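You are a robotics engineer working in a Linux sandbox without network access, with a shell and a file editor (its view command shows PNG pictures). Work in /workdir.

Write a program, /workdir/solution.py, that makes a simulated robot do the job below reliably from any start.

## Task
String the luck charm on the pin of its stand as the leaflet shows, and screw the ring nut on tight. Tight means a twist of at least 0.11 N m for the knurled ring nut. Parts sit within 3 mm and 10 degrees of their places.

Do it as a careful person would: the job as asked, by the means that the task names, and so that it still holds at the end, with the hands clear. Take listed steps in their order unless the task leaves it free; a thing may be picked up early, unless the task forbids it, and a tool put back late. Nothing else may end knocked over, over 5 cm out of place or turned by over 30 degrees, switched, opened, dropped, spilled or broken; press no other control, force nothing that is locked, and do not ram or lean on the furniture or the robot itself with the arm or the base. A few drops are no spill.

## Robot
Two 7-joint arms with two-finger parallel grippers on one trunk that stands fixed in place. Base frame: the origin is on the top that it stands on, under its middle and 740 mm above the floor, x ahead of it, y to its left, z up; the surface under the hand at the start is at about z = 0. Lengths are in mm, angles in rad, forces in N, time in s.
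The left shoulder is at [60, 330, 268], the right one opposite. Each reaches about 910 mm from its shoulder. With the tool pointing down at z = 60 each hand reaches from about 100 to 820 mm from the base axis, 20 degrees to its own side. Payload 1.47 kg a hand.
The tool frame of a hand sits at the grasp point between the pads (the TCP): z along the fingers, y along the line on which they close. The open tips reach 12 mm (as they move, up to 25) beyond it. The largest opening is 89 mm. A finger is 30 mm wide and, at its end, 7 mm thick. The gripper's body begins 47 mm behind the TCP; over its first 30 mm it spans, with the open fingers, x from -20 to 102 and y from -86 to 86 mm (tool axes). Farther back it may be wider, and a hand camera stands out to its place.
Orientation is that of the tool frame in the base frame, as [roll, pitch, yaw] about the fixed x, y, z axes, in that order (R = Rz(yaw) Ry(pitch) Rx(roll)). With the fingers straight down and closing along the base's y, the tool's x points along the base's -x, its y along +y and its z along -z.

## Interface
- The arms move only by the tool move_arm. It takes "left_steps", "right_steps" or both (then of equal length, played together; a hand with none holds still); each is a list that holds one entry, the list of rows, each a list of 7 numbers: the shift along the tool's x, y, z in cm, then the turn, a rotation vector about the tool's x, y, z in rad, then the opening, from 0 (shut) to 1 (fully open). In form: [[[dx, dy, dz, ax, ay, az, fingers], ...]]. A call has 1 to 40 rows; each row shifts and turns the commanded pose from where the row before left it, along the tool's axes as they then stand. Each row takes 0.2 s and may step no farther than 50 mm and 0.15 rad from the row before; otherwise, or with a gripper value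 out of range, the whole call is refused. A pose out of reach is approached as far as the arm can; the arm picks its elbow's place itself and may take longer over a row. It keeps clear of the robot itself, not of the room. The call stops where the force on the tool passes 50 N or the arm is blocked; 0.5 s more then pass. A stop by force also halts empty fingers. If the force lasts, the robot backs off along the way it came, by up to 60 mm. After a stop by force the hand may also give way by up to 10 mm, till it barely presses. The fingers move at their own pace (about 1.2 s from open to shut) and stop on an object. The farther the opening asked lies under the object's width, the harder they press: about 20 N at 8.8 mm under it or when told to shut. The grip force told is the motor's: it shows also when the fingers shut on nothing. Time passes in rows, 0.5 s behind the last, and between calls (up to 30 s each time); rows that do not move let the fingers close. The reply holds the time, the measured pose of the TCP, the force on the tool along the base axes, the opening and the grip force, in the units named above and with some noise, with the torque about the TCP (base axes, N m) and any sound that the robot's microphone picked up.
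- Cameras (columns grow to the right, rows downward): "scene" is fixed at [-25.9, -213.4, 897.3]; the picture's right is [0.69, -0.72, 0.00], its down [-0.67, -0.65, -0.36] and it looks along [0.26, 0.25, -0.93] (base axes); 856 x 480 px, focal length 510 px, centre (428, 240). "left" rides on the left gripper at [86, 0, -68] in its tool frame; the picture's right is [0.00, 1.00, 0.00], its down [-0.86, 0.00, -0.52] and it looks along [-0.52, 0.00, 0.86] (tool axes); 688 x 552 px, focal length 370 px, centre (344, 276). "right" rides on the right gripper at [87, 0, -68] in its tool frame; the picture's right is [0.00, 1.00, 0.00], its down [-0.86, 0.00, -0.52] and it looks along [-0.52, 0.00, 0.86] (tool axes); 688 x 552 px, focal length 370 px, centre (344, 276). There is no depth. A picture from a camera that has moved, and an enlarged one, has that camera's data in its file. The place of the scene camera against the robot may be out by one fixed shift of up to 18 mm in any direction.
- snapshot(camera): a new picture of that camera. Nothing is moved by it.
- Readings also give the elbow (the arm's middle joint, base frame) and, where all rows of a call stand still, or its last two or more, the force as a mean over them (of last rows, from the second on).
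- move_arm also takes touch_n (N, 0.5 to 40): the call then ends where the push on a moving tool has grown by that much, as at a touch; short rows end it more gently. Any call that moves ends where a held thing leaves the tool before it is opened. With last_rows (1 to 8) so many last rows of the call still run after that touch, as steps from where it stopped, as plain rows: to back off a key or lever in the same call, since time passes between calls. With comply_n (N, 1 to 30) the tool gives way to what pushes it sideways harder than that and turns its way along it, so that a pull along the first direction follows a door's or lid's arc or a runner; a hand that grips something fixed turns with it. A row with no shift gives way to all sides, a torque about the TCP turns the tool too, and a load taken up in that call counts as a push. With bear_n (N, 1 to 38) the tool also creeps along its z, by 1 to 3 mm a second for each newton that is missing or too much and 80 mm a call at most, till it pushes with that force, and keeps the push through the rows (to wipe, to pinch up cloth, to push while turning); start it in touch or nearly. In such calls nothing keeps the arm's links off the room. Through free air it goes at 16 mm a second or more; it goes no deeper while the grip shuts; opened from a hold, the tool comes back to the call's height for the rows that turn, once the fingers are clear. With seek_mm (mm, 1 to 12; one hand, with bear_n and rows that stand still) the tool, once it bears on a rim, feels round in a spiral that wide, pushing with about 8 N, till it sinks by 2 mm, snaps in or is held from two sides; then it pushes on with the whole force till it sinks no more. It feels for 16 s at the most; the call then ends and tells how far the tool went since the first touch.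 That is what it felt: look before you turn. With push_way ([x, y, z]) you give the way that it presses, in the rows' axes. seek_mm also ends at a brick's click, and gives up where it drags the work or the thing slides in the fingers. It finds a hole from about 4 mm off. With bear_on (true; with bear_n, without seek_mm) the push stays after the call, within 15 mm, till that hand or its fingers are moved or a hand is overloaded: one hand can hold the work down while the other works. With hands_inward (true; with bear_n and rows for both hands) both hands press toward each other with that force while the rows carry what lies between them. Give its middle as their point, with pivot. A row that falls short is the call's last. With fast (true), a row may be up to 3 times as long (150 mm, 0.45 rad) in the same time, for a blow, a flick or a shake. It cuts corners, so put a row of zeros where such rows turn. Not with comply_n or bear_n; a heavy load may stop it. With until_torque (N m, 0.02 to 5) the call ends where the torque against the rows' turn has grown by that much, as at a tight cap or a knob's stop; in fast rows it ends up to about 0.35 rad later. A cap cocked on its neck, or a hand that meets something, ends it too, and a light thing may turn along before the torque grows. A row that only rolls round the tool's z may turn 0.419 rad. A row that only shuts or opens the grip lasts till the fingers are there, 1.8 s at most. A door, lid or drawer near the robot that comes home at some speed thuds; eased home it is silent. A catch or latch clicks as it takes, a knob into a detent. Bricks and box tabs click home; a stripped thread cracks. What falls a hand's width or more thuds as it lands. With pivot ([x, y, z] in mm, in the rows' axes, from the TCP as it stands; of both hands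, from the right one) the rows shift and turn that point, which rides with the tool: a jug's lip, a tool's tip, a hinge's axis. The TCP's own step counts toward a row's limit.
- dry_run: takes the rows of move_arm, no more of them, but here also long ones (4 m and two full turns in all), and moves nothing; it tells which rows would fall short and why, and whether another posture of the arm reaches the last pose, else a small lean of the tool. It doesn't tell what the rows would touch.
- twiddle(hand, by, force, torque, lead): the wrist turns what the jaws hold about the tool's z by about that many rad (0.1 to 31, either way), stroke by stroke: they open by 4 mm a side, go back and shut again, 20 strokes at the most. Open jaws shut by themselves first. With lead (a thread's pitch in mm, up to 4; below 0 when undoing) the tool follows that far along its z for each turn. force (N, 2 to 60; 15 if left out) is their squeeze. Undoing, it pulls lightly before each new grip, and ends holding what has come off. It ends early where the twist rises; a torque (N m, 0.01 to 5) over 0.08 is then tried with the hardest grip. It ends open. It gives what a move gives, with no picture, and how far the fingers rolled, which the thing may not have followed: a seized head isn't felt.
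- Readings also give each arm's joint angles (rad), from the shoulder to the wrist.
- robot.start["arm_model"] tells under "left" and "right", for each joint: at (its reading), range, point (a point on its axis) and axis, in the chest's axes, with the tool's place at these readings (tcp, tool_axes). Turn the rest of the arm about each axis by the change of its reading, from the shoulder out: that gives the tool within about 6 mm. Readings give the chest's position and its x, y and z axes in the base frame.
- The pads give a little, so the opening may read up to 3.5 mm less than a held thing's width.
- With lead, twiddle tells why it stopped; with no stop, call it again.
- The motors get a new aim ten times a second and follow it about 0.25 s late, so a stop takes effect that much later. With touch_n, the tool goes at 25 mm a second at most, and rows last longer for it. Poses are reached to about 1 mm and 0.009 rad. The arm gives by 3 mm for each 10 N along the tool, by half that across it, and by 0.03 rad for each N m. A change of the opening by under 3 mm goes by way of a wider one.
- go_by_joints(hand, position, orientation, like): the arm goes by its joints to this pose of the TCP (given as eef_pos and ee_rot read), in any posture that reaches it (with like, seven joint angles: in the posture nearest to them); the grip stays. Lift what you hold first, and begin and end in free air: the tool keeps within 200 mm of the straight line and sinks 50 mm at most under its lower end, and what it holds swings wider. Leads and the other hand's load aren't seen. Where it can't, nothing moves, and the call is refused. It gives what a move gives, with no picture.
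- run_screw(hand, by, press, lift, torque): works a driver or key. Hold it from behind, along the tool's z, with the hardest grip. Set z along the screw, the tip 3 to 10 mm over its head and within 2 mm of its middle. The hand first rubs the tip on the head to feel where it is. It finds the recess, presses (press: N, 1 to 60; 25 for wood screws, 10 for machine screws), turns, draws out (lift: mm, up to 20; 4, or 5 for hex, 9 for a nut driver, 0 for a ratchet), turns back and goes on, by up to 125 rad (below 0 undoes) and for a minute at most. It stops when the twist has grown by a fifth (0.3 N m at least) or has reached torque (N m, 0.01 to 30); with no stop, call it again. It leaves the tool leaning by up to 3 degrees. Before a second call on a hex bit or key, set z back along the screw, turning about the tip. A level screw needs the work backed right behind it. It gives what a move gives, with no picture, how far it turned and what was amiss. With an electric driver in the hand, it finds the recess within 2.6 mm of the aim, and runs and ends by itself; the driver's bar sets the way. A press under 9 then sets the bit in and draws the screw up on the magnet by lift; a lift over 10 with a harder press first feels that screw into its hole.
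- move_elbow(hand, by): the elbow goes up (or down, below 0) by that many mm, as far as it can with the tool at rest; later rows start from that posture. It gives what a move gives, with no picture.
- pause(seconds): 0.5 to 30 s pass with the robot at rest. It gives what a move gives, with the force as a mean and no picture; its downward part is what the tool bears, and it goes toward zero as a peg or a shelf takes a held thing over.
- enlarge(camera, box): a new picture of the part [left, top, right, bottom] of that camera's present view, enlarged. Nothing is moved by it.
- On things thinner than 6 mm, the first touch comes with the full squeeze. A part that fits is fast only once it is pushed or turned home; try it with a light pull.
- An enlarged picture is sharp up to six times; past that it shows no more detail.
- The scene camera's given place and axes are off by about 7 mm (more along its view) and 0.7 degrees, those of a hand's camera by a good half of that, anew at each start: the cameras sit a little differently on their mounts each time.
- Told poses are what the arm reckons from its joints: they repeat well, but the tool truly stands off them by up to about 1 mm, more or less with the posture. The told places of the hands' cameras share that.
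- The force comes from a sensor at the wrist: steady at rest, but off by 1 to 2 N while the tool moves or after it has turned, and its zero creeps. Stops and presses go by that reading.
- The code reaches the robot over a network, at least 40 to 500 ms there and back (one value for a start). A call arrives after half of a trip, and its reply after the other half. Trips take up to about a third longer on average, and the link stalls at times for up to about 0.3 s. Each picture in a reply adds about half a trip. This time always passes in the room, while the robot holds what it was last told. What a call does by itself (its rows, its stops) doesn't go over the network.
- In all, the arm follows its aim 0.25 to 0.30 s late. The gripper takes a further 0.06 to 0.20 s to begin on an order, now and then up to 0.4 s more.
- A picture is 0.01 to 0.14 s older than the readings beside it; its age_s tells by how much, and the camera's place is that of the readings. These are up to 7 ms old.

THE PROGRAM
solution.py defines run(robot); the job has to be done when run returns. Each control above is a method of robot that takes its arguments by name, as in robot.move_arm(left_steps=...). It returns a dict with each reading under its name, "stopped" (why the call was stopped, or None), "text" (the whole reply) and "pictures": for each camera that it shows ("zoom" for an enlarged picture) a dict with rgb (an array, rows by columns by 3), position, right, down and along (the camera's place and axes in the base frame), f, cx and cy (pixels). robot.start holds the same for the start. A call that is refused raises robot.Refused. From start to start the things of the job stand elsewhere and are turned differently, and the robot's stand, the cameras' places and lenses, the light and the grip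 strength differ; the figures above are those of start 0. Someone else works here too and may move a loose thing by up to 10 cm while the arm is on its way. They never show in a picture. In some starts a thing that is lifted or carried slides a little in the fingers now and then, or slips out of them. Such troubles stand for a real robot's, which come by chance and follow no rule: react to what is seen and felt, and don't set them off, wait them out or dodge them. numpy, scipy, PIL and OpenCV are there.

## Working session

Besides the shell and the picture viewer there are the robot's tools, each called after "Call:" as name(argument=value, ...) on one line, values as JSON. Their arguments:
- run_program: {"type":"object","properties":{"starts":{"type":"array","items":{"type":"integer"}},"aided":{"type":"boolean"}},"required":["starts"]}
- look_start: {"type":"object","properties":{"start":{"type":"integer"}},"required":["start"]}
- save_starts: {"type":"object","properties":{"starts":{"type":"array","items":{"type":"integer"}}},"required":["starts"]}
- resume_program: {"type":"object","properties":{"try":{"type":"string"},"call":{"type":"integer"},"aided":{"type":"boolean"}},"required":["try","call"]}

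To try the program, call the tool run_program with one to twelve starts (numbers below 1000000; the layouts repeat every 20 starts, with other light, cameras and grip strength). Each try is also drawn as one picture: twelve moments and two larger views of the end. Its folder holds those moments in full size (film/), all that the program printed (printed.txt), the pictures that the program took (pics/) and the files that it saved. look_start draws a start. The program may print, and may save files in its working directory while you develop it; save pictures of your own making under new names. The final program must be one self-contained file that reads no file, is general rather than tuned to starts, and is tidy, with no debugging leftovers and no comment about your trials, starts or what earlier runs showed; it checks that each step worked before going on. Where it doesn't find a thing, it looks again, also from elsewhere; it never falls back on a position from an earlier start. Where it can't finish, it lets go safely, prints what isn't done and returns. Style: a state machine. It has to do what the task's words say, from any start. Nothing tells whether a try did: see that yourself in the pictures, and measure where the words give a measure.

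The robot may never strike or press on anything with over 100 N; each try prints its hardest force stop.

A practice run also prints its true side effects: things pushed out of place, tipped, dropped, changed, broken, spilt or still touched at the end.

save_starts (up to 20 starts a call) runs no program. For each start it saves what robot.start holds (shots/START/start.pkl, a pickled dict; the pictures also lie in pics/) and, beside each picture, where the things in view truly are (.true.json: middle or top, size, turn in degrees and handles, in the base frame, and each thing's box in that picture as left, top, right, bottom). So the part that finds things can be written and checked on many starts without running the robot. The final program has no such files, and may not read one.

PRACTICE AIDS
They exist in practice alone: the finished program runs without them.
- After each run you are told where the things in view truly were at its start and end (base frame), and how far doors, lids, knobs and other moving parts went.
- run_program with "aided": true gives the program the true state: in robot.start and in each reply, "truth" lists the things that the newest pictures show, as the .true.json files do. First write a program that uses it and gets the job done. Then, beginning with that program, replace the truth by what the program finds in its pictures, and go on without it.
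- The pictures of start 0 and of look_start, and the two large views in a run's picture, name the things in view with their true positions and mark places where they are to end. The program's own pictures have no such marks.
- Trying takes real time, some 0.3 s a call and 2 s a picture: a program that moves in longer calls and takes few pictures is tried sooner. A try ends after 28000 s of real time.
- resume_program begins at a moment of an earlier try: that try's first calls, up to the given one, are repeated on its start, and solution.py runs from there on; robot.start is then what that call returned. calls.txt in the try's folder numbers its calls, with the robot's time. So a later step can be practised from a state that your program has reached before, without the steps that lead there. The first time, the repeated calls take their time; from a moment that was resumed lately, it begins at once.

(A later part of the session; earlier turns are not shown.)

```bash
cd /workdir && cat src/g_job.py
```

```text
# ---------------------------------------------------------------------------------------- the job

# Where a hand takes its survey pictures: x, y toward its own side, roll of the last joint, pitch.
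SURVEY_STATIONS = ((300, 330, 0.7, 0.3), (300, 130, 0.7, 0.0), (280, 30, 1.0, 0.5),
                   (320, 120, 2.4, 0.5), (350, 230, 3.6, 0.4), (300, 330, 4.9, 0.5))
MORE_STATIONS = ((380, 330, 5.7, 0.1), (380, 330, 4.2, 0.2), (380, 300, 2.6, 0.3),
                 (380, 40, 2.6, 0.5), (200, 110, 2.8, 0.5), (190, 120, 1.0, 0.5))
# Where the hole is tried, about the measured tip of the pin: along the tool's x and y.
PROBES = ((0, 0), (-0.9, 0), (0.9, 0), (0, 0.9), (0, -0.9), (-2.0, 0), (2.0, 0))
TILTS = [Pose(np.zeros(3), turn(0.14 * way)) for way in circle(1.0, count=4)]
SLIDES = [Pose(by * UP, np.eye(3)) for by in (-1.3, 1.3)]
NOTHING_HELD = Pose(50.0 * UP, FINGERS_DOWN)    # stands in for a part when the empty hand goes to the pin
THREAD_LENGTH = 10.0    # how far the nut goes down over the tip of the pin
THREAD_PITCH = 0.7
# The twist (N m) for each bout of turning: safely above the 0.11 asked for, and less where a weak grip slips.
TWISTS = (0.155, 0.155, 0.155, 0.14, 0.125)
PATIENCE = 12           # how many setbacks one part may meet with
MOST_LEAN = 0.62        # between a hole and the fingers, at the pin
PICTURE_FAULTS = (ValueError, IndexError, cv2.error)    # what a useless picture may raise in the fitting


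class State(Enum):
    SURVEY = auto()
    APPROACH = auto()
    PICK = auto()
    DRAW_OUT = auto()
    FIND_PIN = auto()
    THREAD = auto()
    INSPECT = auto()
    TIGHTEN = auto()
    RECOVER = auto()
    PUT_DOWN = auto()
    GIVE_UP = auto()
    WITHDRAW = auto()
    DONE = auto()


class Job:
    """The state machine: each state is a method that returns the next state or raises Trouble."""

    def __init__(self, robot):
        self.robot = robot
        self.arms = [Arm(robot, "right"), Arm(robot, "left")]
        self.arm = self.arms[0]     # the arm at work
        self.fetchers = self.arms   # the arms that can take a part to the pin
        self.scene = None
        self.bare_pegs = []
        self.finished = 0           # how many parts are known to be in their places
        self.setbacks = 0           # of the present part
        self.grasp = None
        self.failed_grasps = []
        self.held = NOTHING_HELD    # the pose of the part in the tool frame
        self.offered = False        # whether the part has been over the pin, and so may be on it
        self.pin = None             # the tip of the pin, as the arm at work has measured it
        self.yaw = 0.0              # of the hand at the pin
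        self.bouts = 0              # of turning, since the nut was put on

    def run(self):
        state = State.SURVEY
        while state is not State.DONE:
            DEBUG("STATE", state.name, self.shape.name)
            self.robot.tag = state.name + " " + self.shape.name
            try:
                state = getattr(self, state.name.lower())()
            except (Trouble, self.robot.Refused, *PICTURE_FAULTS) as trouble:
                print(f"Setback with the {self.shape.name} in {state.name}: {trouble}")
                state = {State.GIVE_UP: State.WITHDRAW, State.WITHDRAW: State.DONE}.get(state, State.RECOVER)
            if state in (State.RECOVER, State.PUT_DOWN):
                self.setbacks += 1
                state = state if self.setbacks <= PATIENCE else State.GIVE_UP
        if self.wanted:
            print("Not done: " + ", ".join(shape.name for shape in self.wanted) + ". The ring nut is not tight.")
        else:
            print("The luck charm is strung, and the ring nut is tight.")

    @property
    def wanted(self):
        return LEAFLET_ORDER[self.finished:]

    @property
    def shape(self):
        """The kind of part whose turn it is."""
        return self.wanted[0] if self.wanted else NUT

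    @property
    def seat(self):
        """How far under the tip of the pin the foot of that part belongs."""
        if self.shape is NUT:
            return THREAD_LENGTH
        return PIN_Z - COLLAR_Z - sum(shape.foot + shape.top for shape in LEAFLET_ORDER[:self.finished])

    @property
    def holding(self):
        return self.held is not NOTHING_HELD and -6.5 < self.arm.width - self.grasp.span < 4.0

    @property
    def held_poorly(self):
        """Whether the part slants too much for the pin, or the pads have it only by their very ends."""
        return self.holding and (angle_between(self.held.axis, -UP) > MOST_LEAN or self.grasp.depth < 1.0)

    # States

    def survey(self):
        """Both hands look over the table, and from more places if a part is missing or hard to get."""
        views = []
        for stations in (SURVEY_STATIONS, MORE_STATIONS):
            for arm in self.arms:
                views += self.look_around(arm, stations)
            try:
                for arm in self.arms:
                    arm.camera.calibrate([view for view in views if view.camera is arm.camera])
                self.scene = Scene(views, self.wanted + (AMBER, ONYX), self.bare_pegs)
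            except Trouble:
                if stations is MORE_STATIONS:
                    raise
                continue
            for arm in self.arms:
                arm.linkage.scene = self.scene
            if self.holding:
                return State.FIND_PIN
            if len(self.scene.parts_of(self.shape)) == self.wanted.count(self.shape):
                self.offered = False
                if self.setbacks < 3:
                    break
        return State.FIND_PIN if self.offered else State.APPROACH

    def approach(self):
        """The open hand goes to just above the next part and measures it, until its grasp suits what it sees."""
        parts = self.scene.parts_of(self.shape)
        if not parts:
            raise Trouble("it is nowhere to be seen")
        part = min(parts, key=lambda part: self.scene.stand.gap(part.pose.place))
        around = surroundings(part, self.scene, self.arms)
        for tolerance in (0.3, 0.6, 1.2):
            self.grasp = grasp = self.go_over(part)
            expected = grasp.awkwardness() + grasp.crowding(around)
            DEBUG("grasp", type(grasp).__name__[0] + grasp.arm.name, part.pose.place, yaw_of(grasp.axes), np.arcsin(grasp.axes[2, 0]), grasp.offset, grasp.floor, grasp.depth, expected)
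            self.arm.move(grasp.over(PIN_Z + 35.0 - grasp.tool.place[2]))
            for height in (160.0, 50.0):
                self.arm.creep(grasp.over(height))
                self.measure_loose(part)
            suits = grasp.awkwardness() + grasp.crowding(around) < expected + tolerance
            if suits and not isinstance(grasp, Glance) and self.arm.can_go(grasp.over(44.0), grasp.tool):
                return State.DRAW_OUT if isinstance(grasp, Touch) else State.PICK
        raise Trouble("no grasp suits it")

    def pick(self):
        """The fingers go down round the part, shut and lift it."""
        arm, part, tool = self.arm, self.grasp.part, self.grasp.tool
        arm.move(self.grasp.over(44.0))
        arm.creep(self.grasp.over(7.0))
        arm.feel(tool.shifted(-5.0 * UP) if self.grasp.depth < 3.0 else tool, 4.0, 1.2)
        if self.grasp.depth < 1.0 and part.shape is COIN:
            arm.play(arm.still() * 8, bear_n=12.0)      # else the pads hardly reach down to its rim
        arm.look_closely(part.pose.place, part.shape.width / 2 + 14.0)  # DEBUG
        arm.grip(self.grasp.span - SQUEEZE)
        if not -4.5 < arm.width - self.grasp.span < 1.8 + 7.0 * min(self.grasp.askew, 0.3):
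            raise Trouble(f"the fingers have shut to {arm.width:.0f} mm")
        self.held = arm.tool.inverse() @ part.pose
        if self.held.axis[2] > 0.0 and part.shape is not NUT:
            self.held = self.held @ Pose(np.zeros(3), FINGERS_DOWN)
        DEBUG("expected", self.held.place, self.held.axis)
        self.scene.parts.remove(part)
        if abs(part.pose.place[2] - part.shape.foot - PEG_Z) < 0.5:
            self.bare_pegs.append(Column(at_height(part.pose.place, PEG_Z + 4.0), 7.0))
        arm.move(arm.linkage.lifted(arm.tool, 25.0), step=4.0)
        if not self.grasp.by_ends:
            self.measure_held()
        return State.FIND_PIN

    def draw_out(self):
        """The shut fingertips press on a part that lies too tightly to be taken, and draw it into the open."""
        arm, part, tool = self.arm, self.grasp.part, self.grasp.tool
        way = plan_haul(self.grasp, self.scene, self.fetchers)
        DEBUG("HAUL", part.pose.place, way)
        arm.creep(self.grasp.over(10.0))
        arm.feel(tool.shifted(-8.0 * UP), 4.0, 1.2)
        arm.move(arm.tool.shifted(-3.0 * UP), step=1.0)
        arm.play(arm.rows(arm.tool.shifted(way), 4.0), touch_n=15.0)
        arm.move(arm.tool.shifted(20.0 * UP), step=5.0)
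        raise Trouble("it had to be drawn into the open first")

    def find_pin(self):
        """The hand goes to the stand and takes pictures of the pin, until two from different sides agree."""
        if self.held_poorly:
            return State.PUT_DOWN
        arm = self.work_with(self.arm)
        self.pin = at_height(self.scene.stand.pose.place, PIN_Z if self.pin is None else self.pin[2])
        stations = next((stations for stations in self.plan_pin_stations() if arm.get_over(*stations[:2])), None)
        if stations is None:
            self.fetchers = [other for other in self.arms if other is not arm]
            raise Trouble(f"the {arm.name} hand has no room at the pin")
        self.fetchers = self.fetchers if arm in self.fetchers else self.arms
        capped = self.shape is NUT and not self.holding
        self.offered = True
        sightings = []
        for station in stations:
            arm.move(station)
            view, target = self.sight_part_on_pin() if capped else self.sight_tip()
            if target is None:
                continue
            for origin, other in sightings:
                if np.linalg.norm(origin - view.pose.place) > 50.0:
                    point, miss = meeting_point([origin, view.pose.place], [other, target])
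                    DEBUG("PIN", point, miss)
                    if miss < 1.0 and abs(point[2] - PIN_Z) < 8.0:
                        self.pin = at_height(point, self.pin[2]) if capped else point
                        return State.THREAD if self.holding else State.INSPECT
            sightings.append((view.pose.place, target))
        raise Trouble("the pin is not where it was")

    def thread(self):
        """The hole feels for the pin; then the part goes down it and is let go."""
        arm, shape = self.arm, self.shape
        self.bouts = 0
        arm.move(self.over_pin(22.0))
        for probe in PROBES:
            self.measure_held()
            if self.held_poorly:
                raise Trouble("it has turned in the fingers")
            aside = tool_axes(self.yaw) @ [*probe, 0.0]
            for height in (10.0, 3.0):
                arm.move(self.over_pin(height).shifted(aside), step=4.0)
            arm.feel(self.over_pin(-7.0).shifted(aside), 4.5, 0.6)
            depth = self.over_pin(0.0).place[2] - arm.tool.place[2]
            DEBUG("depth", depth)
            if depth > 4.5:
                break
            arm.move(arm.tool.shifted(14.0 * UP), step=5.0)
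        else:
            raise Trouble("it does not go on the pin")
        tips = arm.tool.apply([[side, 0.0, FINGER_END] for side in (-15.0, 15.0)])[:, 2].min() - self.pin[2]
        palm = (arm.tool.inverse().apply(self.pin)[2] + 42.0) / -arm.tool.axes[2, 2]
        way = min(self.seat - depth, self.seat + tips - 2.0, palm)
        if way > 1.0 and shape is not NUT:
            arm.feel(arm.tool.shifted(-way * UP), 5.0, 2.5)
        self.let_go()
        return State.INSPECT

    def inspect(self):
        """A look at whether the part is on the pin and down in its place; if it hangs, it is rubbed loose."""
        arm = self.arm
        for _ in range(3):
            height = self.height_over_seat()
            if self.shape is NUT:
                return State.TIGHTEN
            if height < 4.5:
                self.finish_part()
                return State.APPROACH
            arm.opening = 11.0
            arm.move(self.upright_at_pin(40.0))
            if arm.feel(self.upright_at_pin(max(-40.0, FINGER_END + 2 * self.shape.foot - self.seat)), 4.0, 2.5):
                arm.rub()
            arm.move(self.upright_at_pin(40.0))
            self.let_go()
        raise Trouble("it hangs on the pin above its place")

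    def tighten(self):
        """The fingers turn the nut down its thread until the twist is high enough."""
        arm = self.arm
        arm.move(self.upright_at_pin(60.0))
        for twist in TWISTS[self.bouts:] or TWISTS[-1:]:
            self.bouts += 1
            arm.creep(self.upright_at_pin(18.0))
            stopped = arm.read(self.robot.twiddle(hand=arm.name, by=14.0, torque=twist, lead=THREAD_PITCH))
            if stopped:
                break
        if "rose to the torque" not in (stopped or ""):
            raise Trouble(f"it has not come tight ({stopped or 'it turns freely'})")
        if self.height_over_seat() > 2.0:
            arm.creep(self.upright_at_pin(18.0))
            arm.read(self.robot.twiddle(hand=arm.name, by=-3.0, torque=2 * TWISTS[0]))
            raise Trouble("it has jammed above its seat")
        self.finish_part()
        return State.WITHDRAW

    def recover(self):
        """Things come to rest, and the hand backs away for a fresh look."""
        self.arm.read(self.robot.pause(seconds=2.0))
        again = self.grasp in self.failed_grasps
        if self.grasp is not None and not again:
            self.failed_grasps.append(self.grasp)
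        if not self.holding:
            self.let_go()
        elif not (self.offered or again):
            return State.PUT_DOWN
        self.arm.rise()
        return State.PUT_DOWN if self.holding and again else State.SURVEY

    def put_down(self):
        """The part goes to a clear spot of the table, where it can be taken anew."""
        arm = self.work_with(self.arm)
        tool = next((tool for tool in self.plan_rests() if self.skim_to(tool) or arm.get_over(tool)), None)
        if tool is None:
            raise Trouble("there is no place to put it down")
        arm.creep(tool.shifted(25.0 * UP))
        arm.feel(tool.shifted(-15.0 * UP), 4.0, 1.5)
        self.scene.parts.append(self.scene.resting(self.shape, arm.tool @ self.held))
        self.let_go()
        self.offered = False
        return State.APPROACH

    def give_up(self):
        if self.holding:
            self.put_down()
        self.let_go()
        return State.WITHDRAW

    def withdraw(self):
        self.park(self.work_with(self.arm))
        return State.DONE

    # Small steps

    def let_go(self):
        self.arm.grip(self.shape.width + SLACK)
        self.held = NOTHING_HELD

    def finish_part(self):
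        self.finished += 1
        self.setbacks, self.grasp, self.failed_grasps, self.offered = 0, None, [], False

    def park(self, arm):
        y = max(arm.side * 540.0, self.scene.side_wall + 175.0) if self.scene else arm.linkage.shoulder[1]
        spot = arm.pose_at([300.0, y, TRAVEL_Z], 0.7)
        if np.linalg.norm(arm.tool.place - spot.place) > 10.0:
            arm.travel(spot)

    def work_with(self, arm):
        """Gets the other arm out of the way."""
        self.park(next(other for other in self.arms if other is not arm))
        return arm

    def go_over(self, part):
        """A hand goes to above the best grasp that the robot's own body leaves free; returns that grasp."""
        self.arm.rise()
        for grasp in plan_grasps(part, self.scene, self.fetchers, self.failed_grasps):
            self.arm = arm = self.work_with(grasp.arm)
            if arm.opening != grasp.opening:
                arm.grip(grasp.opening)
            if arm.get_over(grasp.tool):
                return grasp
        self.setbacks += 3      # the same search seldom ends otherwise
        raise Trouble("no hand can get at it")

    def skim_to(self, goal):
        """The hand goes low over the table to above the goal, if that way is free; tells whether it is there."""
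        arm, hand, obstacles = self.arm, hand_points(self.shape.width + SLACK), self.scene.obstacles()
        for lift in (0.0, 35.0, 70.0):
            first, last = arm.tool.shifted(lift * UP), goal.shifted((25.0 + lift) * UP)
            if all(roominess(first.toward(last, share), hand, obstacles) > 0.7 for share in np.linspace(0.0, 1.0, 30)):
                arm.move(first, step=8.0)
                if arm.can_go(last, goal, arm.linkage.above(goal)):
                    arm.move(last, step=8.0, touch_n=7.0)
                    return True
                break
        return False

    # Planning

    def over_pin(self, height):
        """The pose of the tool at which the held part stands upright, so high over the tip of the pin."""
        axes = tool_axes(self.yaw) @ swing(self.held.axis, -UP)
        return Pose(self.pin + (height + self.shape.foot) * UP - axes @ self.held.place, axes)

    def upright_at_pin(self, height):
        return Pose(self.pin + height * UP, tool_axes(yaw_of(self.arm.tool.axes)))

    def plan_pin_stations(self):
        """Tries yaws at which the hand has room at the pin, in a new order after a setback.  Yields for each the
        poses beside the pin from which the camera sees its tip clear of what is strung."""
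        arm, hand = self.arm, hand_points(50.0)
        liked = (np.clip(np.pi + arm.joints[6], 1.2, 5.1) + 1.7 * self.setbacks) % (2 * np.pi)
        rolls = sorted(np.arange(0.55, 5.8, 0.4), key=lambda roll: abs(roll - liked))
        for (first, last), roll in product(((1.0, -1.0), (1.6, 0.0), (-1.6, 0.0)), rolls):
            self.yaw = arm.linkage.bearing(self.pin) + arm.side * roll
            over = self.over_pin(22.0)
            across = (50.0 + 60.0 * max(0.0, over.axes[2, 0])) * over.axes[:, 1]
            stations = [over.shifted(at_height((first + share * (last - first)) * across, lift))
                        for share, lift in ((0.0, 0.0), (1.0, 0.0), (0.85, 8.0), (0.15, 8.0))]
            if all(roominess(tool, hand, self.scene.barriers()) >= 1.0 and arm.can_reach(tool)
                   for tool in (self.over_pin(-min(70.0, self.seat)), *stations[:2])):
                yield stations

    def plan_rests(self):
        """Yields poses of the tool that stand the held part up where a good grasp awaits it, the nearest first."""
        arm, shape, hand = self.arm, self.shape, hand_points(self.shape.width + SLACK)
        pitch = righting_pitch(self.held.axis)
        z = -(np.concatenate([hand[0], self.held.apply(shape.solids[0])]) @ tool_axes(0.0, pitch)[2]).min()
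        spots = sorted(self.scene.ledges() if shape is COIN else self.scene.clearings,
                       key=lambda spot: level_distance(spot, arm.tool.place))
        for spot, swivel in product(spots[:90:2], (0.0, 0.8, -0.8, 1.6, -1.6, 2.6, -2.6)):
            axes = tool_axes(yaw_of(arm.tool.axes) + swivel, pitch)
            tool = Pose(at_height(spot - axes @ self.held.place, z + self.scene.floor(spot, 20.0)), axes)
            part = self.scene.resting(shape, tool @ self.held)
            dearest = 1.5 if part.pose.axis[2] > 0.5 else 3.2
            if (roominess(tool.shifted(5.0 * UP), hand, surroundings(part, self.scene, self.arms)) > 0.7
                    and arm.linkage.reaches(tool)
                    and any(plan_grasps(part, self.scene, self.fetchers, dearest=dearest, pitches=(-0.6, 0.0, 0.9)))):
                yield tool
        yield self.grasp.tool

    # Looking

    def look_around(self, arm, stations):
        views = []
        self.work_with(arm)
        for x, y, roll, pitch in stations:
            arm.travel(arm.pose_at([x, arm.side * y, TRAVEL_Z], roll, pitch))
            views.append(arm.look())
        return views

    def measure_loose(self, part):
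        """Takes a close look at the part, and finds the pose that best suits this look and the last ones."""
        shape, poses = part.shape, []
        view = self.arm.look_closely(part.pose.place + 4.0 * UP, max(shape.width / 2, shape.top) + 24.0)
        part.views = (*part.views[-2:], view)
        families = [[Pose(part.pose.place, axes) for axes in resting_attitudes(shape, tilt)] for tilt in shape.tilts]
        for guesses in [*families, [part.pose], [self.scene.resting(shape, part.pose).pose]]:
            give = 0.15 if guesses[0].axis[2] < 0.999 else 0.001
            match = best_fit(shape, guesses, view, 18.0, (3.0, 3.0, 3.0, give, give, 0.3))
            DEBUG("seen", match.pose.place, match.pose.axis, match.sure, match.weight())
            if match.sure > 0.25:
                poses.append(self.scene.settle(shape, match.pose, view))
        if not poses:
            raise Trouble("it is not where it was")
        part.pose = max(poses, key=lambda pose: self.scene.odds(part, pose) * sum(
            best_fit(shape, [pose], seen, 3.0, (2.0, 2.0, 2.0, 0.02, 0.02, 0.02)).weight() for seen in part.views))

    def measure_held(self):
        """Finds how the part sits in the fingers; where it has shifted much, by a wider search."""
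        def merit(found):
            between_pads = abs(arm.tool.inverse().apply(found.pose.place)[1]) < 3.0
            return found.weight() if between_pads and found.sure > 0.28 else 0.0

        arm, shape = self.arm, self.shape
        if not self.holding:
            raise Trouble("it has slipped out of the fingers")
        guess, leeway = arm.tool @ self.held, (3.0, 3.0, 3.0, 0.05, 0.1, 0.3)
        view = arm.look_closely(guess.apply([[0, 0, -shape.foot], [0, 0, shape.top]]), shape.width / 2 + 7.0)
        match = best_fit(shape, [guess], view, 7.0, leeway, arm.tool.axes, TILTS)
        if match.sure < (0.75 if shape in DISCS else 0.6):
            tilts = [turn(angle * arm.tool.axes[:, 1]) for angle in np.arange(-1.2, 1.3, 0.3)]
            depths = (0.0, -5.0, 5.0) if shape in DISCS else (0.0,)
            guesses = [Pose(guess.place + depth * view.pose.axis, tilt @ guess.axes @ spin)
                       for depth, tilt, spin in product(depths, tilts, resting_attitudes(shape, 0.0))]
            wider = best_fit(shape, guesses, view, 12.0, leeway, arm.tool.axes, TILTS)
            match = wider if merit(wider) > 1.1 * merit(match) else match
        DEBUG("held", (arm.tool.inverse() @ match.pose).place, (arm.tool.inverse() @ match.pose).axis, match.sure)
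        if not merit(match):
            raise Trouble("it is not to be seen between the fingers")
        self.held = arm.tool.inverse() @ match.pose

    def sight_tip(self):
        """A picture of the pin, and a point on the ray to its tip or None."""
        view = self.arm.look_closely(self.pin - 4.0 * UP, 16.0)
        match = best_fit(PIN_TIP, [Pose(self.pin, np.eye(3))], view, 9.0,
                         (2.0, 2.0, 0.1, 0.003, 0.003, 0.003), view.pose.axes, SLIDES)
        DEBUG("pin", match.pose.place, match.sure)
        return view, match.pose.place if match.sure > 0.6 else None

    def sight_part_on_pin(self):
        """A picture of the pin, and the place of the present part on it or None."""
        shape = self.shape
        places = [self.pin + (shape.foot - depth) * UP for depth in np.arange(self.seat, 0.0, -7.0)]
        view = self.arm.look_closely([places[0], self.pin + shape.top * UP], shape.width / 2 + 8.0)
        guesses = [Pose(place, axes) for place, axes in product(places, resting_attitudes(shape, 0.0))]
        match = best_fit(shape, guesses, view, 5.0, (2.0, 2.0, 3.0, 0.02, 0.02, 0.3))
        DEBUG("on pin", match.pose.place - places[0], match.pose.axis, match.sure)
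        return view, match.pose.place if match.sure > (0.25 if shape.bore else 0.4) else None

    def height_over_seat(self):
        """The open hand rises and sees how far above its place on the pin the part is."""
        self.arm.move(Pose(at_height(self.arm.tool.place, self.pin[2] + 60.0), self.arm.tool.axes))
        view, target = self.sight_part_on_pin()
        if target is not None:
            point, miss = meeting_point([view.pose.place, self.pin], [target, self.pin + UP])
            DEBUG("HEIGHT", min(point[2], target[2]) - self.shape.foot + self.seat - self.pin[2], miss)
            if miss < 1.5:
                return min(point[2], target[2]) - self.shape.foot + self.seat - self.pin[2]
        raise Trouble("it is not to be seen on the pin")


def run(robot):
    Job(robot).run()
```

```bash
cd /workdir && cat src/d_scene.py src/c_shape.py
```

```text
# ------------------------------------------------------------------------------ the table in plan

CELL = 2.0
PLAN = np.stack(np.meshgrid(np.arange(-40.0, 760.0, CELL), np.arange(-680.0, 680.0, CELL), 0.0,
                            indexing="ij"), -1)[:, :, 0]
IN_REACH = (PLAN[..., 0] > 40.0) & (PLAN[..., 0] < 700.0) & (abs(PLAN[..., 1]) < 520.0)

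BOARD_SIZE = (140.0, 200.0, 8.0)
STAND_SIZE = (132.0, 132.0, 20.0)
LEAFLET_SIZE = (193.0, 420.0, 265.0)
LEAFLET_FACE = np.array([-0.89, 0.0, 0.456])    # the normal of the page, which leans back
PEG_Z = 18.0                                    # where a disc lies on its peg
COLLAR_Z = 118.0                                # where the first part lies on the pin
PIN_Z = 212.0


@dataclass
class Block:
    """An upright box on the table, with its front cut to a slope if `face` is given."""
    pose: Pose
    size: tuple
    face: np.ndarray = None

    def level_gap(self, points):
        return (abs(self.pose.inverse().apply(points)[..., :2]) - np.divide(self.size[:2], 2)).max(-1)

    def gap(self, points):
        gap = np.maximum(self.level_gap(points), points[..., 2] - self.size[2])
        if self.face is not None:
            gap = np.maximum(gap, (self.pose.inverse().apply(points) + [self.size[0] / 2, 0, 0]) @ self.face)
        return gap


@dataclass
class Column:
    """An upright cylinder on the table; `top` is the middle of its upper face."""
    top: np.ndarray
    radius: float

    def gap(self, points):
        x, y, z = np.moveaxis(points - self.top, -1, 0)
        return np.maximum(np.hypot(x, y) - self.radius, z)


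@dataclass(eq=False)
class Part:
    """A loose thing on the table."""
    shape: Shape
    pose: Pose
    views: tuple = ()       # the last close looks at it

    @property
    def top(self):
        return self.pose.place + (self.shape.top if self.pose.axis[2] > 0.5 else self.shape.width / 2) * UP

    def gap(self, points):
        return Column(self.top, self.shape.width / 2).gap(points)


def at_rest(shape, pose, floor):
    """The part as it comes to rest on that floor, when it is let go in that pose."""
    if abs(pose.axis[2]) > 0.8 or shape in DISCS:
        return Part(shape, Pose(at_height(pose.place, floor + shape.foot), np.eye(3)))
    return Part(shape, Pose(at_height(pose.place, floor + shape.width / 2), swing(UP, at_height(pose.axis, 0.0))))


def standing_over(floor, obstacles):
    return [obstacle for obstacle in obstacles if not (isinstance(obstacle, Block) and obstacle.size[2] <= floor)]


def ring_mean(plan, inner, outer):
    """For each cell, the mean of the plan between these distances from it."""
    along = np.arange(-np.ceil(outer / CELL), np.ceil(outer / CELL) + 1) * CELL
    distance = np.hypot(*np.meshgrid(along, along))
    ring = (inner <= distance) & (distance <= outer)
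    return cv2.filter2D(plan, -1, ring / ring.sum())


def find_block(plan, size, degrees, what):
    """The pose of the rectangle of that size which stands out most in the plan, at one of these turns."""
    inner = np.round(np.array(size[1::-1]) / CELL / 2 - 0.5).astype(int) * 2 + 1
    outer = inner + 8
    side = max(plan.shape)
    layers = np.dstack([plan, IN_REACH.astype(np.float32)])
    best = (0.4, None)
    for degree in degrees:
        to_plan = cv2.getRotationMatrix2D((side / 2, side / 2), float(degree), 1.0)
        to_plan[:, 2] += (np.array(plan.shape[::-1]) - side) / 2
        turned, in_reach = cv2.split(cv2.warpAffine(layers, to_plan, (side, side), borderMode=cv2.BORDER_REPLICATE,
                                                    flags=cv2.INTER_LINEAR | cv2.WARP_INVERSE_MAP))
        core, whole = (cv2.boxFilter(turned, -1, box.tolist(), normalize=False) for box in (inner, outer))
        contrast = core / inner.prod() - (whole - core) / (outer.prod() - inner.prod())
        _, score, _, spot = cv2.minMaxLoc(in_reach * contrast)
        if score > best[0]:
            column, row = to_plan @ [*spot, 1.0]
            best = (score, Pose(PLAN[0, 0] + CELL * np.array([row, column, 0.0]), turn(np.radians(degree) * UP)))
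    if best[1] is None:
        raise Trouble(f"the {what} is not to be seen")
    DEBUG(what, best[0], best[1].place, np.degrees(turn_vector(best[1].axes)[2]))
    return best[1]


class Scene:
    """Where things stand on the table, as the survey pictures show it."""

    def __init__(self, views, shapes, bare_pegs):
        self.views = views
        self.bare_pegs = bare_pegs
        self.hidden = [view.fingers for view in views]
        ground = ramp(self.plan("mat", 0.0), 0.08, 0.2)
        covered = 1.0 - ground
        dark = covered * self.plan("slate", STAND_SIZE[2])
        self.stand = Block(self.turn_to_post(find_block(dark, STAND_SIZE, range(-45, 45, 2), "stand")), STAND_SIZE)
        covered[self.stand.level_gap(PLAN) < 2.0] = 0.0
        self.charm = Column(self.stand.pose.apply(PIN_Z * UP), 20.0)
        self.platforms = [self.stand]
        for _ in range(2):
            board = Block(find_block(covered, BOARD_SIZE, np.arange(-90, 90, 1.5), "board"), BOARD_SIZE)
            covered[board.level_gap(PLAN) < 2.0] = 0.0
            self.platforms.append(board)
        self.leaflet = Block(find_block(covered, LEAFLET_SIZE, range(-30, 31), "leaflet"), LEAFLET_SIZE, LEAFLET_FACE)
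        self.side_wall = PLAN[0, np.argmax(ground[110:220].mean(0) > 0.5), 1] - 15.0    # just right of the mat
        self.clearings = PLAN[::15, ::15][(IN_REACH & (ring_mean(ground, 0.0, 50.0) > 0.98))[::15, ::15]]
        relief = np.max([platform.size[2] * (platform.level_gap(PLAN) < 0.0) for platform in self.platforms], axis=0)
        strung = [lathe((11.0, 28.0), (11.0, COLLAR_Z)), lathe((26.0, 90.0), (22.0, PIN_Z + 30.0))]
        self.hidden = [view.fingers | view.cover(map(self.stand.pose.apply, strung)) for view in views]
        on_table = ring_mean(np.maximum(ground, relief > 0.0), 0.0, 30.0) > 0.35
        aside = abs(PLAN[..., 1]) > 470.0       # where other things of like colours may stand
        self.parts = self.find_parts(shapes, relief, on_table * np.where(aside, 0.72, 1.0))

    def plan(self, paint, z):
        """For each cell at that height: how much it looks like the material, in the mean of the views."""
        total, count = np.zeros((2, *PLAN.shape[:2]), np.float32)
        for view, hidden in zip(self.views, self.hidden):
            like = view.sample(np.where(hidden, np.nan, view.likeness(paint)), PLAN + z * UP, np.nan)
            x, y, down = np.moveaxis(view.pose.place - PLAN, -1, 0)
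            seen = np.isfinite(like) & (np.hypot(x, y) < 1.5 * down)
            total[seen] += like[seen]
            count += seen
        return total / np.maximum(count, 2.0)

    def turn_to_post(self, base):
        """The pose of the stand's square base, turned so that its y points to the dark post."""
        def darkness(pose):
            post = pose.apply([[0.0, 48.0, z] for z in range(25, 100, 5)])
            return np.nanmean([view.sample(np.where(view.fingers, np.nan, view.darkness), post, np.nan)
                               for view in self.views])

        return max((Pose(base.place, base.axes @ turn(i * np.pi / 2 * UP)) for i in range(4)), key=darkness)

    def find_parts(self, shapes, relief, trust):
        """The best round patch of colour for each of the shapes, the large ones first."""
        plans, parts = {}, []
        for shape in sorted(shapes, key=lambda shape: -shape.width):
            if shape.paint not in plans:
                plans[shape.paint] = self.plan(shape.paint, relief[..., None] + 8.0)
            plan, radius = plans[shape.paint], shape.width / 2
            score = trust * (ring_mean(plan, 3.0, radius - 2.0) - ring_mean(plan, radius + 5.0, radius + 11.0))
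            best = np.unravel_index(np.argmax(score), score.shape)
            DEBUG(shape.name, score[best], PLAN[best])
            if score[best] > (0.65 if shape is COIN else 0.5):
                parts.append(Part(shape, Pose(PLAN[best], np.eye(3))))
                plan[np.linalg.norm(PLAN - PLAN[best], axis=-1) < radius + 3.0] = 0.0
        alike = sorted((part for part in parts if part.shape in (NUT, AMBER)), key=self.brightness)
        with_nut = len(alike) == 2 or all(self.brightness(part) < 1.22 for part in alike)
        for part, shape in zip(alike, (NUT, AMBER) if with_nut else (AMBER,)):
            part.shape = shape
        return [self.resting(part.shape, part.pose) for part in parts]

    def resting(self, shape, pose):
        """The part as it is expected to rest under that pose: a disc on a board has a peg, one at its edge slants."""
        floor = self.floor(pose.place)
        if shape in DISCS and floor == BOARD_SIZE[2]:
            floor = PEG_Z
        elif shape in DISCS:
            floor += 0.6 * (self.floor(pose.place, 14.0) - floor)
        return at_rest(shape, pose, floor)

    def brightness(self, part):
        """How light the darker spots of a yellow part are: amber glows, while brass mirrors the room."""
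        z = self.floor(part.pose.place) + 9.0
        points = np.concatenate([circle(radius, z) for radius in (5.0, 7.0)]) + part.pose.place
        values = [view.sample(view.hsv, points)[view.sample(view.likeness("brass"), points) > 0.5, 2] / view.mat_value
                  for view in self.views]
        DEBUG("brightness", part.pose.place, np.percentile(np.concatenate(values), [10, 25, 50, 90]))
        return np.percentile(np.concatenate(values), 25)

    def parts_of(self, shape):
        return [part for part in self.parts if part.shape is shape]

    def floor(self, place, within=3.0):
        """The height of the highest surface so near that place."""
        return max([0.0] + [platform.size[2] for platform in self.platforms if platform.level_gap(place) < within])

    def settle(self, shape, pose, view):
        """The pose, moved along the line of sight till the shape rests on a surface, if there is one near."""
        lowest = min(pose.apply(shape.solids[0])[:, 2].min(), pose.place[2] - shape.foot * abs(pose.axis[2]))
        floors = [self.floor(pose.place, within) for within in (-5.0, 5.0)]
        floor = min(floors + [PEG_Z] * (shape in DISCS), key=lambda floor: abs(floor - lowest))
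        if (lowest - floor) / np.linalg.norm(pose.place - view.pose.place) > 0.03:
            return pose
        return Pose(view.on_plane(view.project(pose.place), (pose.place[2] - lowest + floor) * UP), pose.axes)

    def odds(self, part, pose):
        """How believable that pose of the part is: a slanting one needs something to lean on."""
        if not 0.4 < pose.axis[2] < 0.995:
            return 1.0 if pose.axis[2] > 0.4 else 0.95
        downhill = 0.4 * part.shape.width * unit(at_height(pose.axis, 0.0))
        floor = self.floor(pose.place + downhill, -3.0)
        props = standing_over(floor, self.obstacles(without=part))
        gap = min(prop.gap(at_height(pose.place - downhill, floor)) for prop in props)
        return 0.88 if gap < 0.3 * part.shape.width else 0.55

    def ledges(self):
        """Places where a disc comes to lie aslant on the edge of a board."""
        x, y = np.divide(BOARD_SIZE[:2], 2) + 10.0
        rim = [*product((-x, x), range(-80, 81, 20), [0.0]), *product(range(-50, 51, 20), (-y, y), [0.0])]
        return np.concatenate([board.pose.apply(rim) for board in self.platforms if board is not self.stand])

    def barriers(self):
        """The tall things: the leaflet, the wall behind it, the wall at the side and the robot's camera mast."""
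        behind = Pose(self.leaflet.pose.place + [310.0, 0.0, 0.0], np.eye(3))
        beside = Pose(np.array([0.0, self.side_wall - 200.0, 0.0]), np.eye(3))
        return [self.leaflet, Block(behind, (400, 3000, 1000)), Block(beside, (3000, 400, 1000)),
                Column(900.0 * UP, 25.0)]

    def obstacles(self, without=None):
        """Everything that a hand has to keep clear of, except the table and the arms."""
        stand = self.stand.pose
        return [*self.barriers(), *self.platforms, *self.bare_pegs, self.charm,
                *(part for part in self.parts if part is not without),
                Block(stand.shifted(23.0 * stand.axes[:, 1]), (22.0, 74.0, COLLAR_Z)),      # post and bracket
                Column(stand.apply([19.0, 0.0, COLLAR_Z]), 9.0),                            # thumbscrew
                Column(85.0 * UP, 51.0),                                                    # foot of the mast
                Block(Pose(np.zeros(3), np.eye(3)), (142.0, 54.0, 105.0))]                  # the plate on it


# ----------------------------------------------------------------------------------- parts, shapes

def circle(radius, z=0.0, count=48):
    angles = np.linspace(0.0, 2 * np.pi, count, endpoint=False)
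    return np.column_stack([radius * np.cos(angles), radius * np.sin(angles), np.full(count, z)])


def lathe(*profile):
    """A convex turned solid about z, as a cloud of points; the profile holds (radius, z)."""
    return np.concatenate([circle(radius, z) for radius, z in profile])


def hoop(radius, wire, z):
    """An upright ring, as short convex pieces."""
    section = circle(wire, count=10) + [radius, 0.0, 0.0]
    cuts = [section @ turn([0.0, angle, 0.0]).T + z * UP for angle in np.linspace(0.0, 2 * np.pi, 13)]
    return [np.concatenate(ends) for ends in zip(cuts, cuts[1:])]


@dataclass(eq=False)
class Shape:
    """A kind of thing, with its hole along z and its origin where the fingers take it."""
    name: str
    paint: str
    width: float
    foot: float                 # from the origin down to the lower face
    top: float                  # from the origin up to the highest point
    solids: list
    bore: tuple = None          # radius and z of the hole's dark rim
    tilts: tuple = (0.0, 0.4, np.pi / 2)    # from upright, at which it may come to rest
    vividness: float = 1.0      # how well its colour alone tells its outline

    def outline(self, pose, view, spacing=1.0):
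        """Points of the shape that lie on its outline in the view, and the outward picture normals."""
        solids = [pose.apply(solid) for solid in self.solids]
        step = spacing * view.scale(pose.place)
        points, normals = [], []
        for solid in solids:
            pixels = view.project(solid)
            order = cv2.convexHull(pixels.astype(np.float32), returnPoints=False)[:, 0]
            sides = np.roll(pixels[order], -1, 0) - pixels[order]
            lengths = np.linalg.norm(sides, axis=1)
            ends = np.concatenate([[0.0], np.cumsum(lengths)])
            at = np.arange(step / 2, ends[-1], step)
            i = np.searchsorted(ends, at) - 1
            share = ((at - ends[i]) / lengths[i])[:, None]
            points.append((1 - share) * solid[order[i]] + share * solid[np.roll(order, -1)[i]])
            normals.append(sides[i, ::-1] * [1, -1] / lengths[i, None])
        points, normals = np.concatenate(points), np.concatenate(normals)
        if len(solids) > 1:
            outside = sample(view.cover(solids), view.project(points) + 2.0 * normals, 1) == 0
            if outside.any():
                return points[outside], normals[outside]
        return points, normals

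    def bore_rim(self, pose, view):
        """The same for the rim of the hole, if an end of it faces the camera."""
        facing = unit(view.pose.place - pose.place) @ pose.axis
        if self.bore is None or abs(facing) < 0.5:
            return None
        points = pose.apply(circle(self.bore[0], np.sign(facing) * self.bore[1], 24))
        pixels = view.project(points)
        normals = unit((np.roll(pixels, -1, 0) - np.roll(pixels, 1, 0))[:, ::-1] * [1, -1])
        return points, normals * np.sign(((pixels - pixels.mean(0)) * normals).sum(1))[:, None]


def bead(name, paint, width, height, end_width):
    """A bead whose side is half an ellipse."""
    angles = np.linspace(-np.pi / 2, np.pi / 2, 15)
    side = zip((end_width + (width - end_width) * np.cos(angles)) / 2, height * np.sin(angles) / 2)
    return Shape(name, paint, width, height / 2, height / 2, [lathe(*side)], bore=(2.55, height / 2 - 0.5))


ROSEWOOD = bead("rosewood bead", "rosewood", 24.0, 18.0, 15.0)
LACQUER = bead("lacquer bead", "lacquer", 25.8, 26.2, 14.5)
PORCELAIN = bead("porcelain bead", "porcelain", 22.0, 16.9, 14.1)
JADE = Shape("jade disc", "jade", 38.5, 4.5, 4.5, [lathe((19.0, -3.35), (19.0, 3.35))], tilts=(0.0, 0.4, 0.8),
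             vividness=3.3)
COIN = Shape("brass coin", "brass", 36.0, 1.1, 1.1, [lathe((17.88, -1.0), (17.88, 1.0))], tilts=(0.0, 0.4, 0.8))
NUT = Shape("ring nut", "brass", 22.0, 8.0, 29.0,
            [lathe((9.8, -8.0), (10.8, -7.0), (10.8, 3.7), (10.4, 4.7), (9.6, 5.1)),
             lathe((8.7, 5.0), (6.9, 8.2), (2.9, 10.3)), *hoop(9.0, 1.63, 18.1)], tilts=(0.0, 0.4, np.pi / 2, 1.94))
AMBER = bead("amber bead", "brass", 24.0, 20.0, 14.0)
ONYX = bead("onyx bead", "onyx", 22.0, 17.0, 13.3)
PIN_TIP = Shape("pin", "brass", 4.0, 9.0, 0.0, [lathe((1.0, 0.0), (2.02, -1.1), (2.02, -9.0))])

DISCS = (COIN, JADE)
LEAFLET_ORDER = (ROSEWOOD, COIN, JADE, LACQUER, JADE, COIN, PORCELAIN, NUT)


# ------------------------------------------------------------------- fitting a shape to pictures

def find_edges(view, inside, points, normals, reach):
    """Seeks a sharp edge across an expected outline, preferring that of the area which the image `inside` marks.

    Returns for each point the normal of the plane through the camera and that edge, and whether an
    edge was found within `reach` mm.
    """
    scale = view.scale(points.mean(0))
    band = max(2, round(0.6 * scale))
    span = max(2, round(reach * scale))
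    offsets = np.arange(-span - band, span + band + 1)
    pixels, tangents = view.project(points), normals[:, ::-1] * [1, -1]
    grid = pixels[:, None] + offsets[:, None] * normals[:, None]
    tones = np.mean([sample(view.tone, grid + along * tangents[:, None], np.nan) for along in (-2, 0, 2)], axis=0)
    sharpness = np.nan_to_num(np.linalg.norm(np.gradient(tones, axis=1), axis=2))
    total = np.cumsum(sample(inside, grid), axis=1)
    contrast = (2 * total[:, band:-band] - total[:, :-2 * band] - total[:, 2 * band:]) / band
    merit = np.sqrt(sharpness[:, band:-band]) * (1.0 + contrast) * (1.0 - 0.4 * (offsets[band:-band] / span) ** 2)
    rows, best = np.arange(len(points)), np.argmax(merit, axis=1)
    near = best[:, None] + band + np.arange(-2, 3)
    weight = sharpness[rows[:, None], near] ** 2 + 1e-9
    pixels = pixels + normals * ((weight * offsets[near]).sum(1) / weight.sum(1))[:, None]
    planes = unit(np.cross(view.local_rays(pixels), view.local_rays(pixels + tangents)))
    return planes @ view.pose.axes.T, sharpness[rows, best + band] > 2.5 * np.median(sharpness, axis=1) + 0.02


def fit(shape, guess, view, leeway, frame=np.eye(3)):
    """The pose near the guess at which the shape's outline lies on the edges in the view.

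    `leeway` tells how far off the guess may be: three shifts and three turns along the axes of
    `frame`.  Returns the pose and the share of the outline that has been found.
    """
    pose, share = guess, 0.0
    painted = shape.vividness * view.likeness(shape.paint)
    prior = np.kron(np.eye(2), frame.T) / np.array(leeway)[:, None]
    for reach in np.minimum([2.0, 1.4, 0.9, 0.6, 0.4], shape.width / 10):
        rows, misses, found = [], [], []
        for inside, mark in ((painted, shape.outline(pose, view, min(0.8, shape.width / 12))),
                             (view.darkness, shape.bore_rim(pose, view))):
            if mark is not None:
                planes, seen = find_edges(view, inside, *mark, reach)
                rows.append(np.hstack([planes, np.cross(mark[0] - pose.place, planes)]))
                misses.append(((view.pose.place - mark[0]) * planes).sum(1))
                found.append(seen)
        rows, misses, found = np.concatenate(rows), np.concatenate(misses), np.concatenate(found)
        off = np.concatenate([pose.place - guess.place, turn_vector(pose.axes @ guess.axes.T)])
        change = np.zeros(6)
        for tolerance in reach * np.array([1.0, 0.5, 0.3, 0.25, 0.25]):
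            weight = found / np.hypot(1.0, (misses - rows @ change) / tolerance) / 0.35
            change = np.linalg.lstsq(np.vstack([rows * weight[:, None], prior]),
                                     np.concatenate([misses * weight, -prior @ off]), rcond=None)[0]
        pose = Pose(pose.place + change[:3], turn(change[3:]) @ pose.axes)
        share = np.mean(found & (abs(misses - rows @ change) < 0.2))
    return pose, share


@dataclass
class Match:
    """A pose at which a shape has been found in a picture."""
    pose: Pose
    sure: float     # from 0 to 1
    length: int     # of its outline

    def weight(self):
        """How much of the picture it explains."""
        return self.sure * np.sqrt(self.length)


def search(shape, guess, view, radius):
    """Slides the shape across the view to where its outline has its colour inside and another outside.
    The match is as sure as that contrast is high."""
    scale, step = view.scale(guess.place), min(0.7, shape.width / 13)
    points, normals = shape.outline(guess, view, shape.width / 14)
    steps = np.arange(-radius, radius + 0.1, step) * scale
    shifts = np.stack(np.meshgrid(steps, steps), -1).reshape(-1, 1, 2)
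    inner, outer = (view.project(points) + shifts + side * 1.1 * step * scale * normals for side in (-1, 1))
    jump = np.linalg.norm(sample(view.tone, inner) - sample(view.tone, outer, np.nan), axis=2)
    like = view.likeness(shape.paint)
    contrast = np.nan_to_num(sample(like, inner) * (jump + 1.0 - sample(like, outer)) / (jump + 1.5)).mean(1)
    best = np.argmax(contrast)
    place = view.on_plane(view.project(guess.place) + shifts[best, 0], guess.place, view.pose.axis)
    return Match(Pose(place, guess.axes), contrast[best], len(points))


def resting_attitudes(shape, tilt):
    """Orientations in which the shape may rest with its hole that far from upright."""
    spins = np.linspace(0.0, np.pi, 6 if shape is NUT else 1, endpoint=False)
    headings = np.linspace(0.0, 2 * np.pi, 1 + round(15 * np.sin(tilt)), endpoint=False)
    return [turn(heading * UP) @ turn([0.0, tilt, 0.0]) @ turn(spin * UP) for heading, spin in product(headings, spins)]


def best_fit(shape, guesses, view, radius, leeway, frame=np.eye(3), nudges=()):
    """Seeks the shape about each of the guesses, and fits the likeliest, also after each of the nudges."""
    found = sorted((search(shape, guess, view, radius) for guess in guesses), key=Match.weight, reverse=True)
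    matches = []
    for start in [match.pose for match in found[:3]] + [found[0].pose @ nudge for nudge in nudges]:
        pose, share = fit(shape, start, view, leeway, frame)
        there = search(shape, pose, view, 0.0)
        matches.append(Match(pose, np.sqrt(share * there.sure), there.length))
    return max(matches, key=Match.weight)
```

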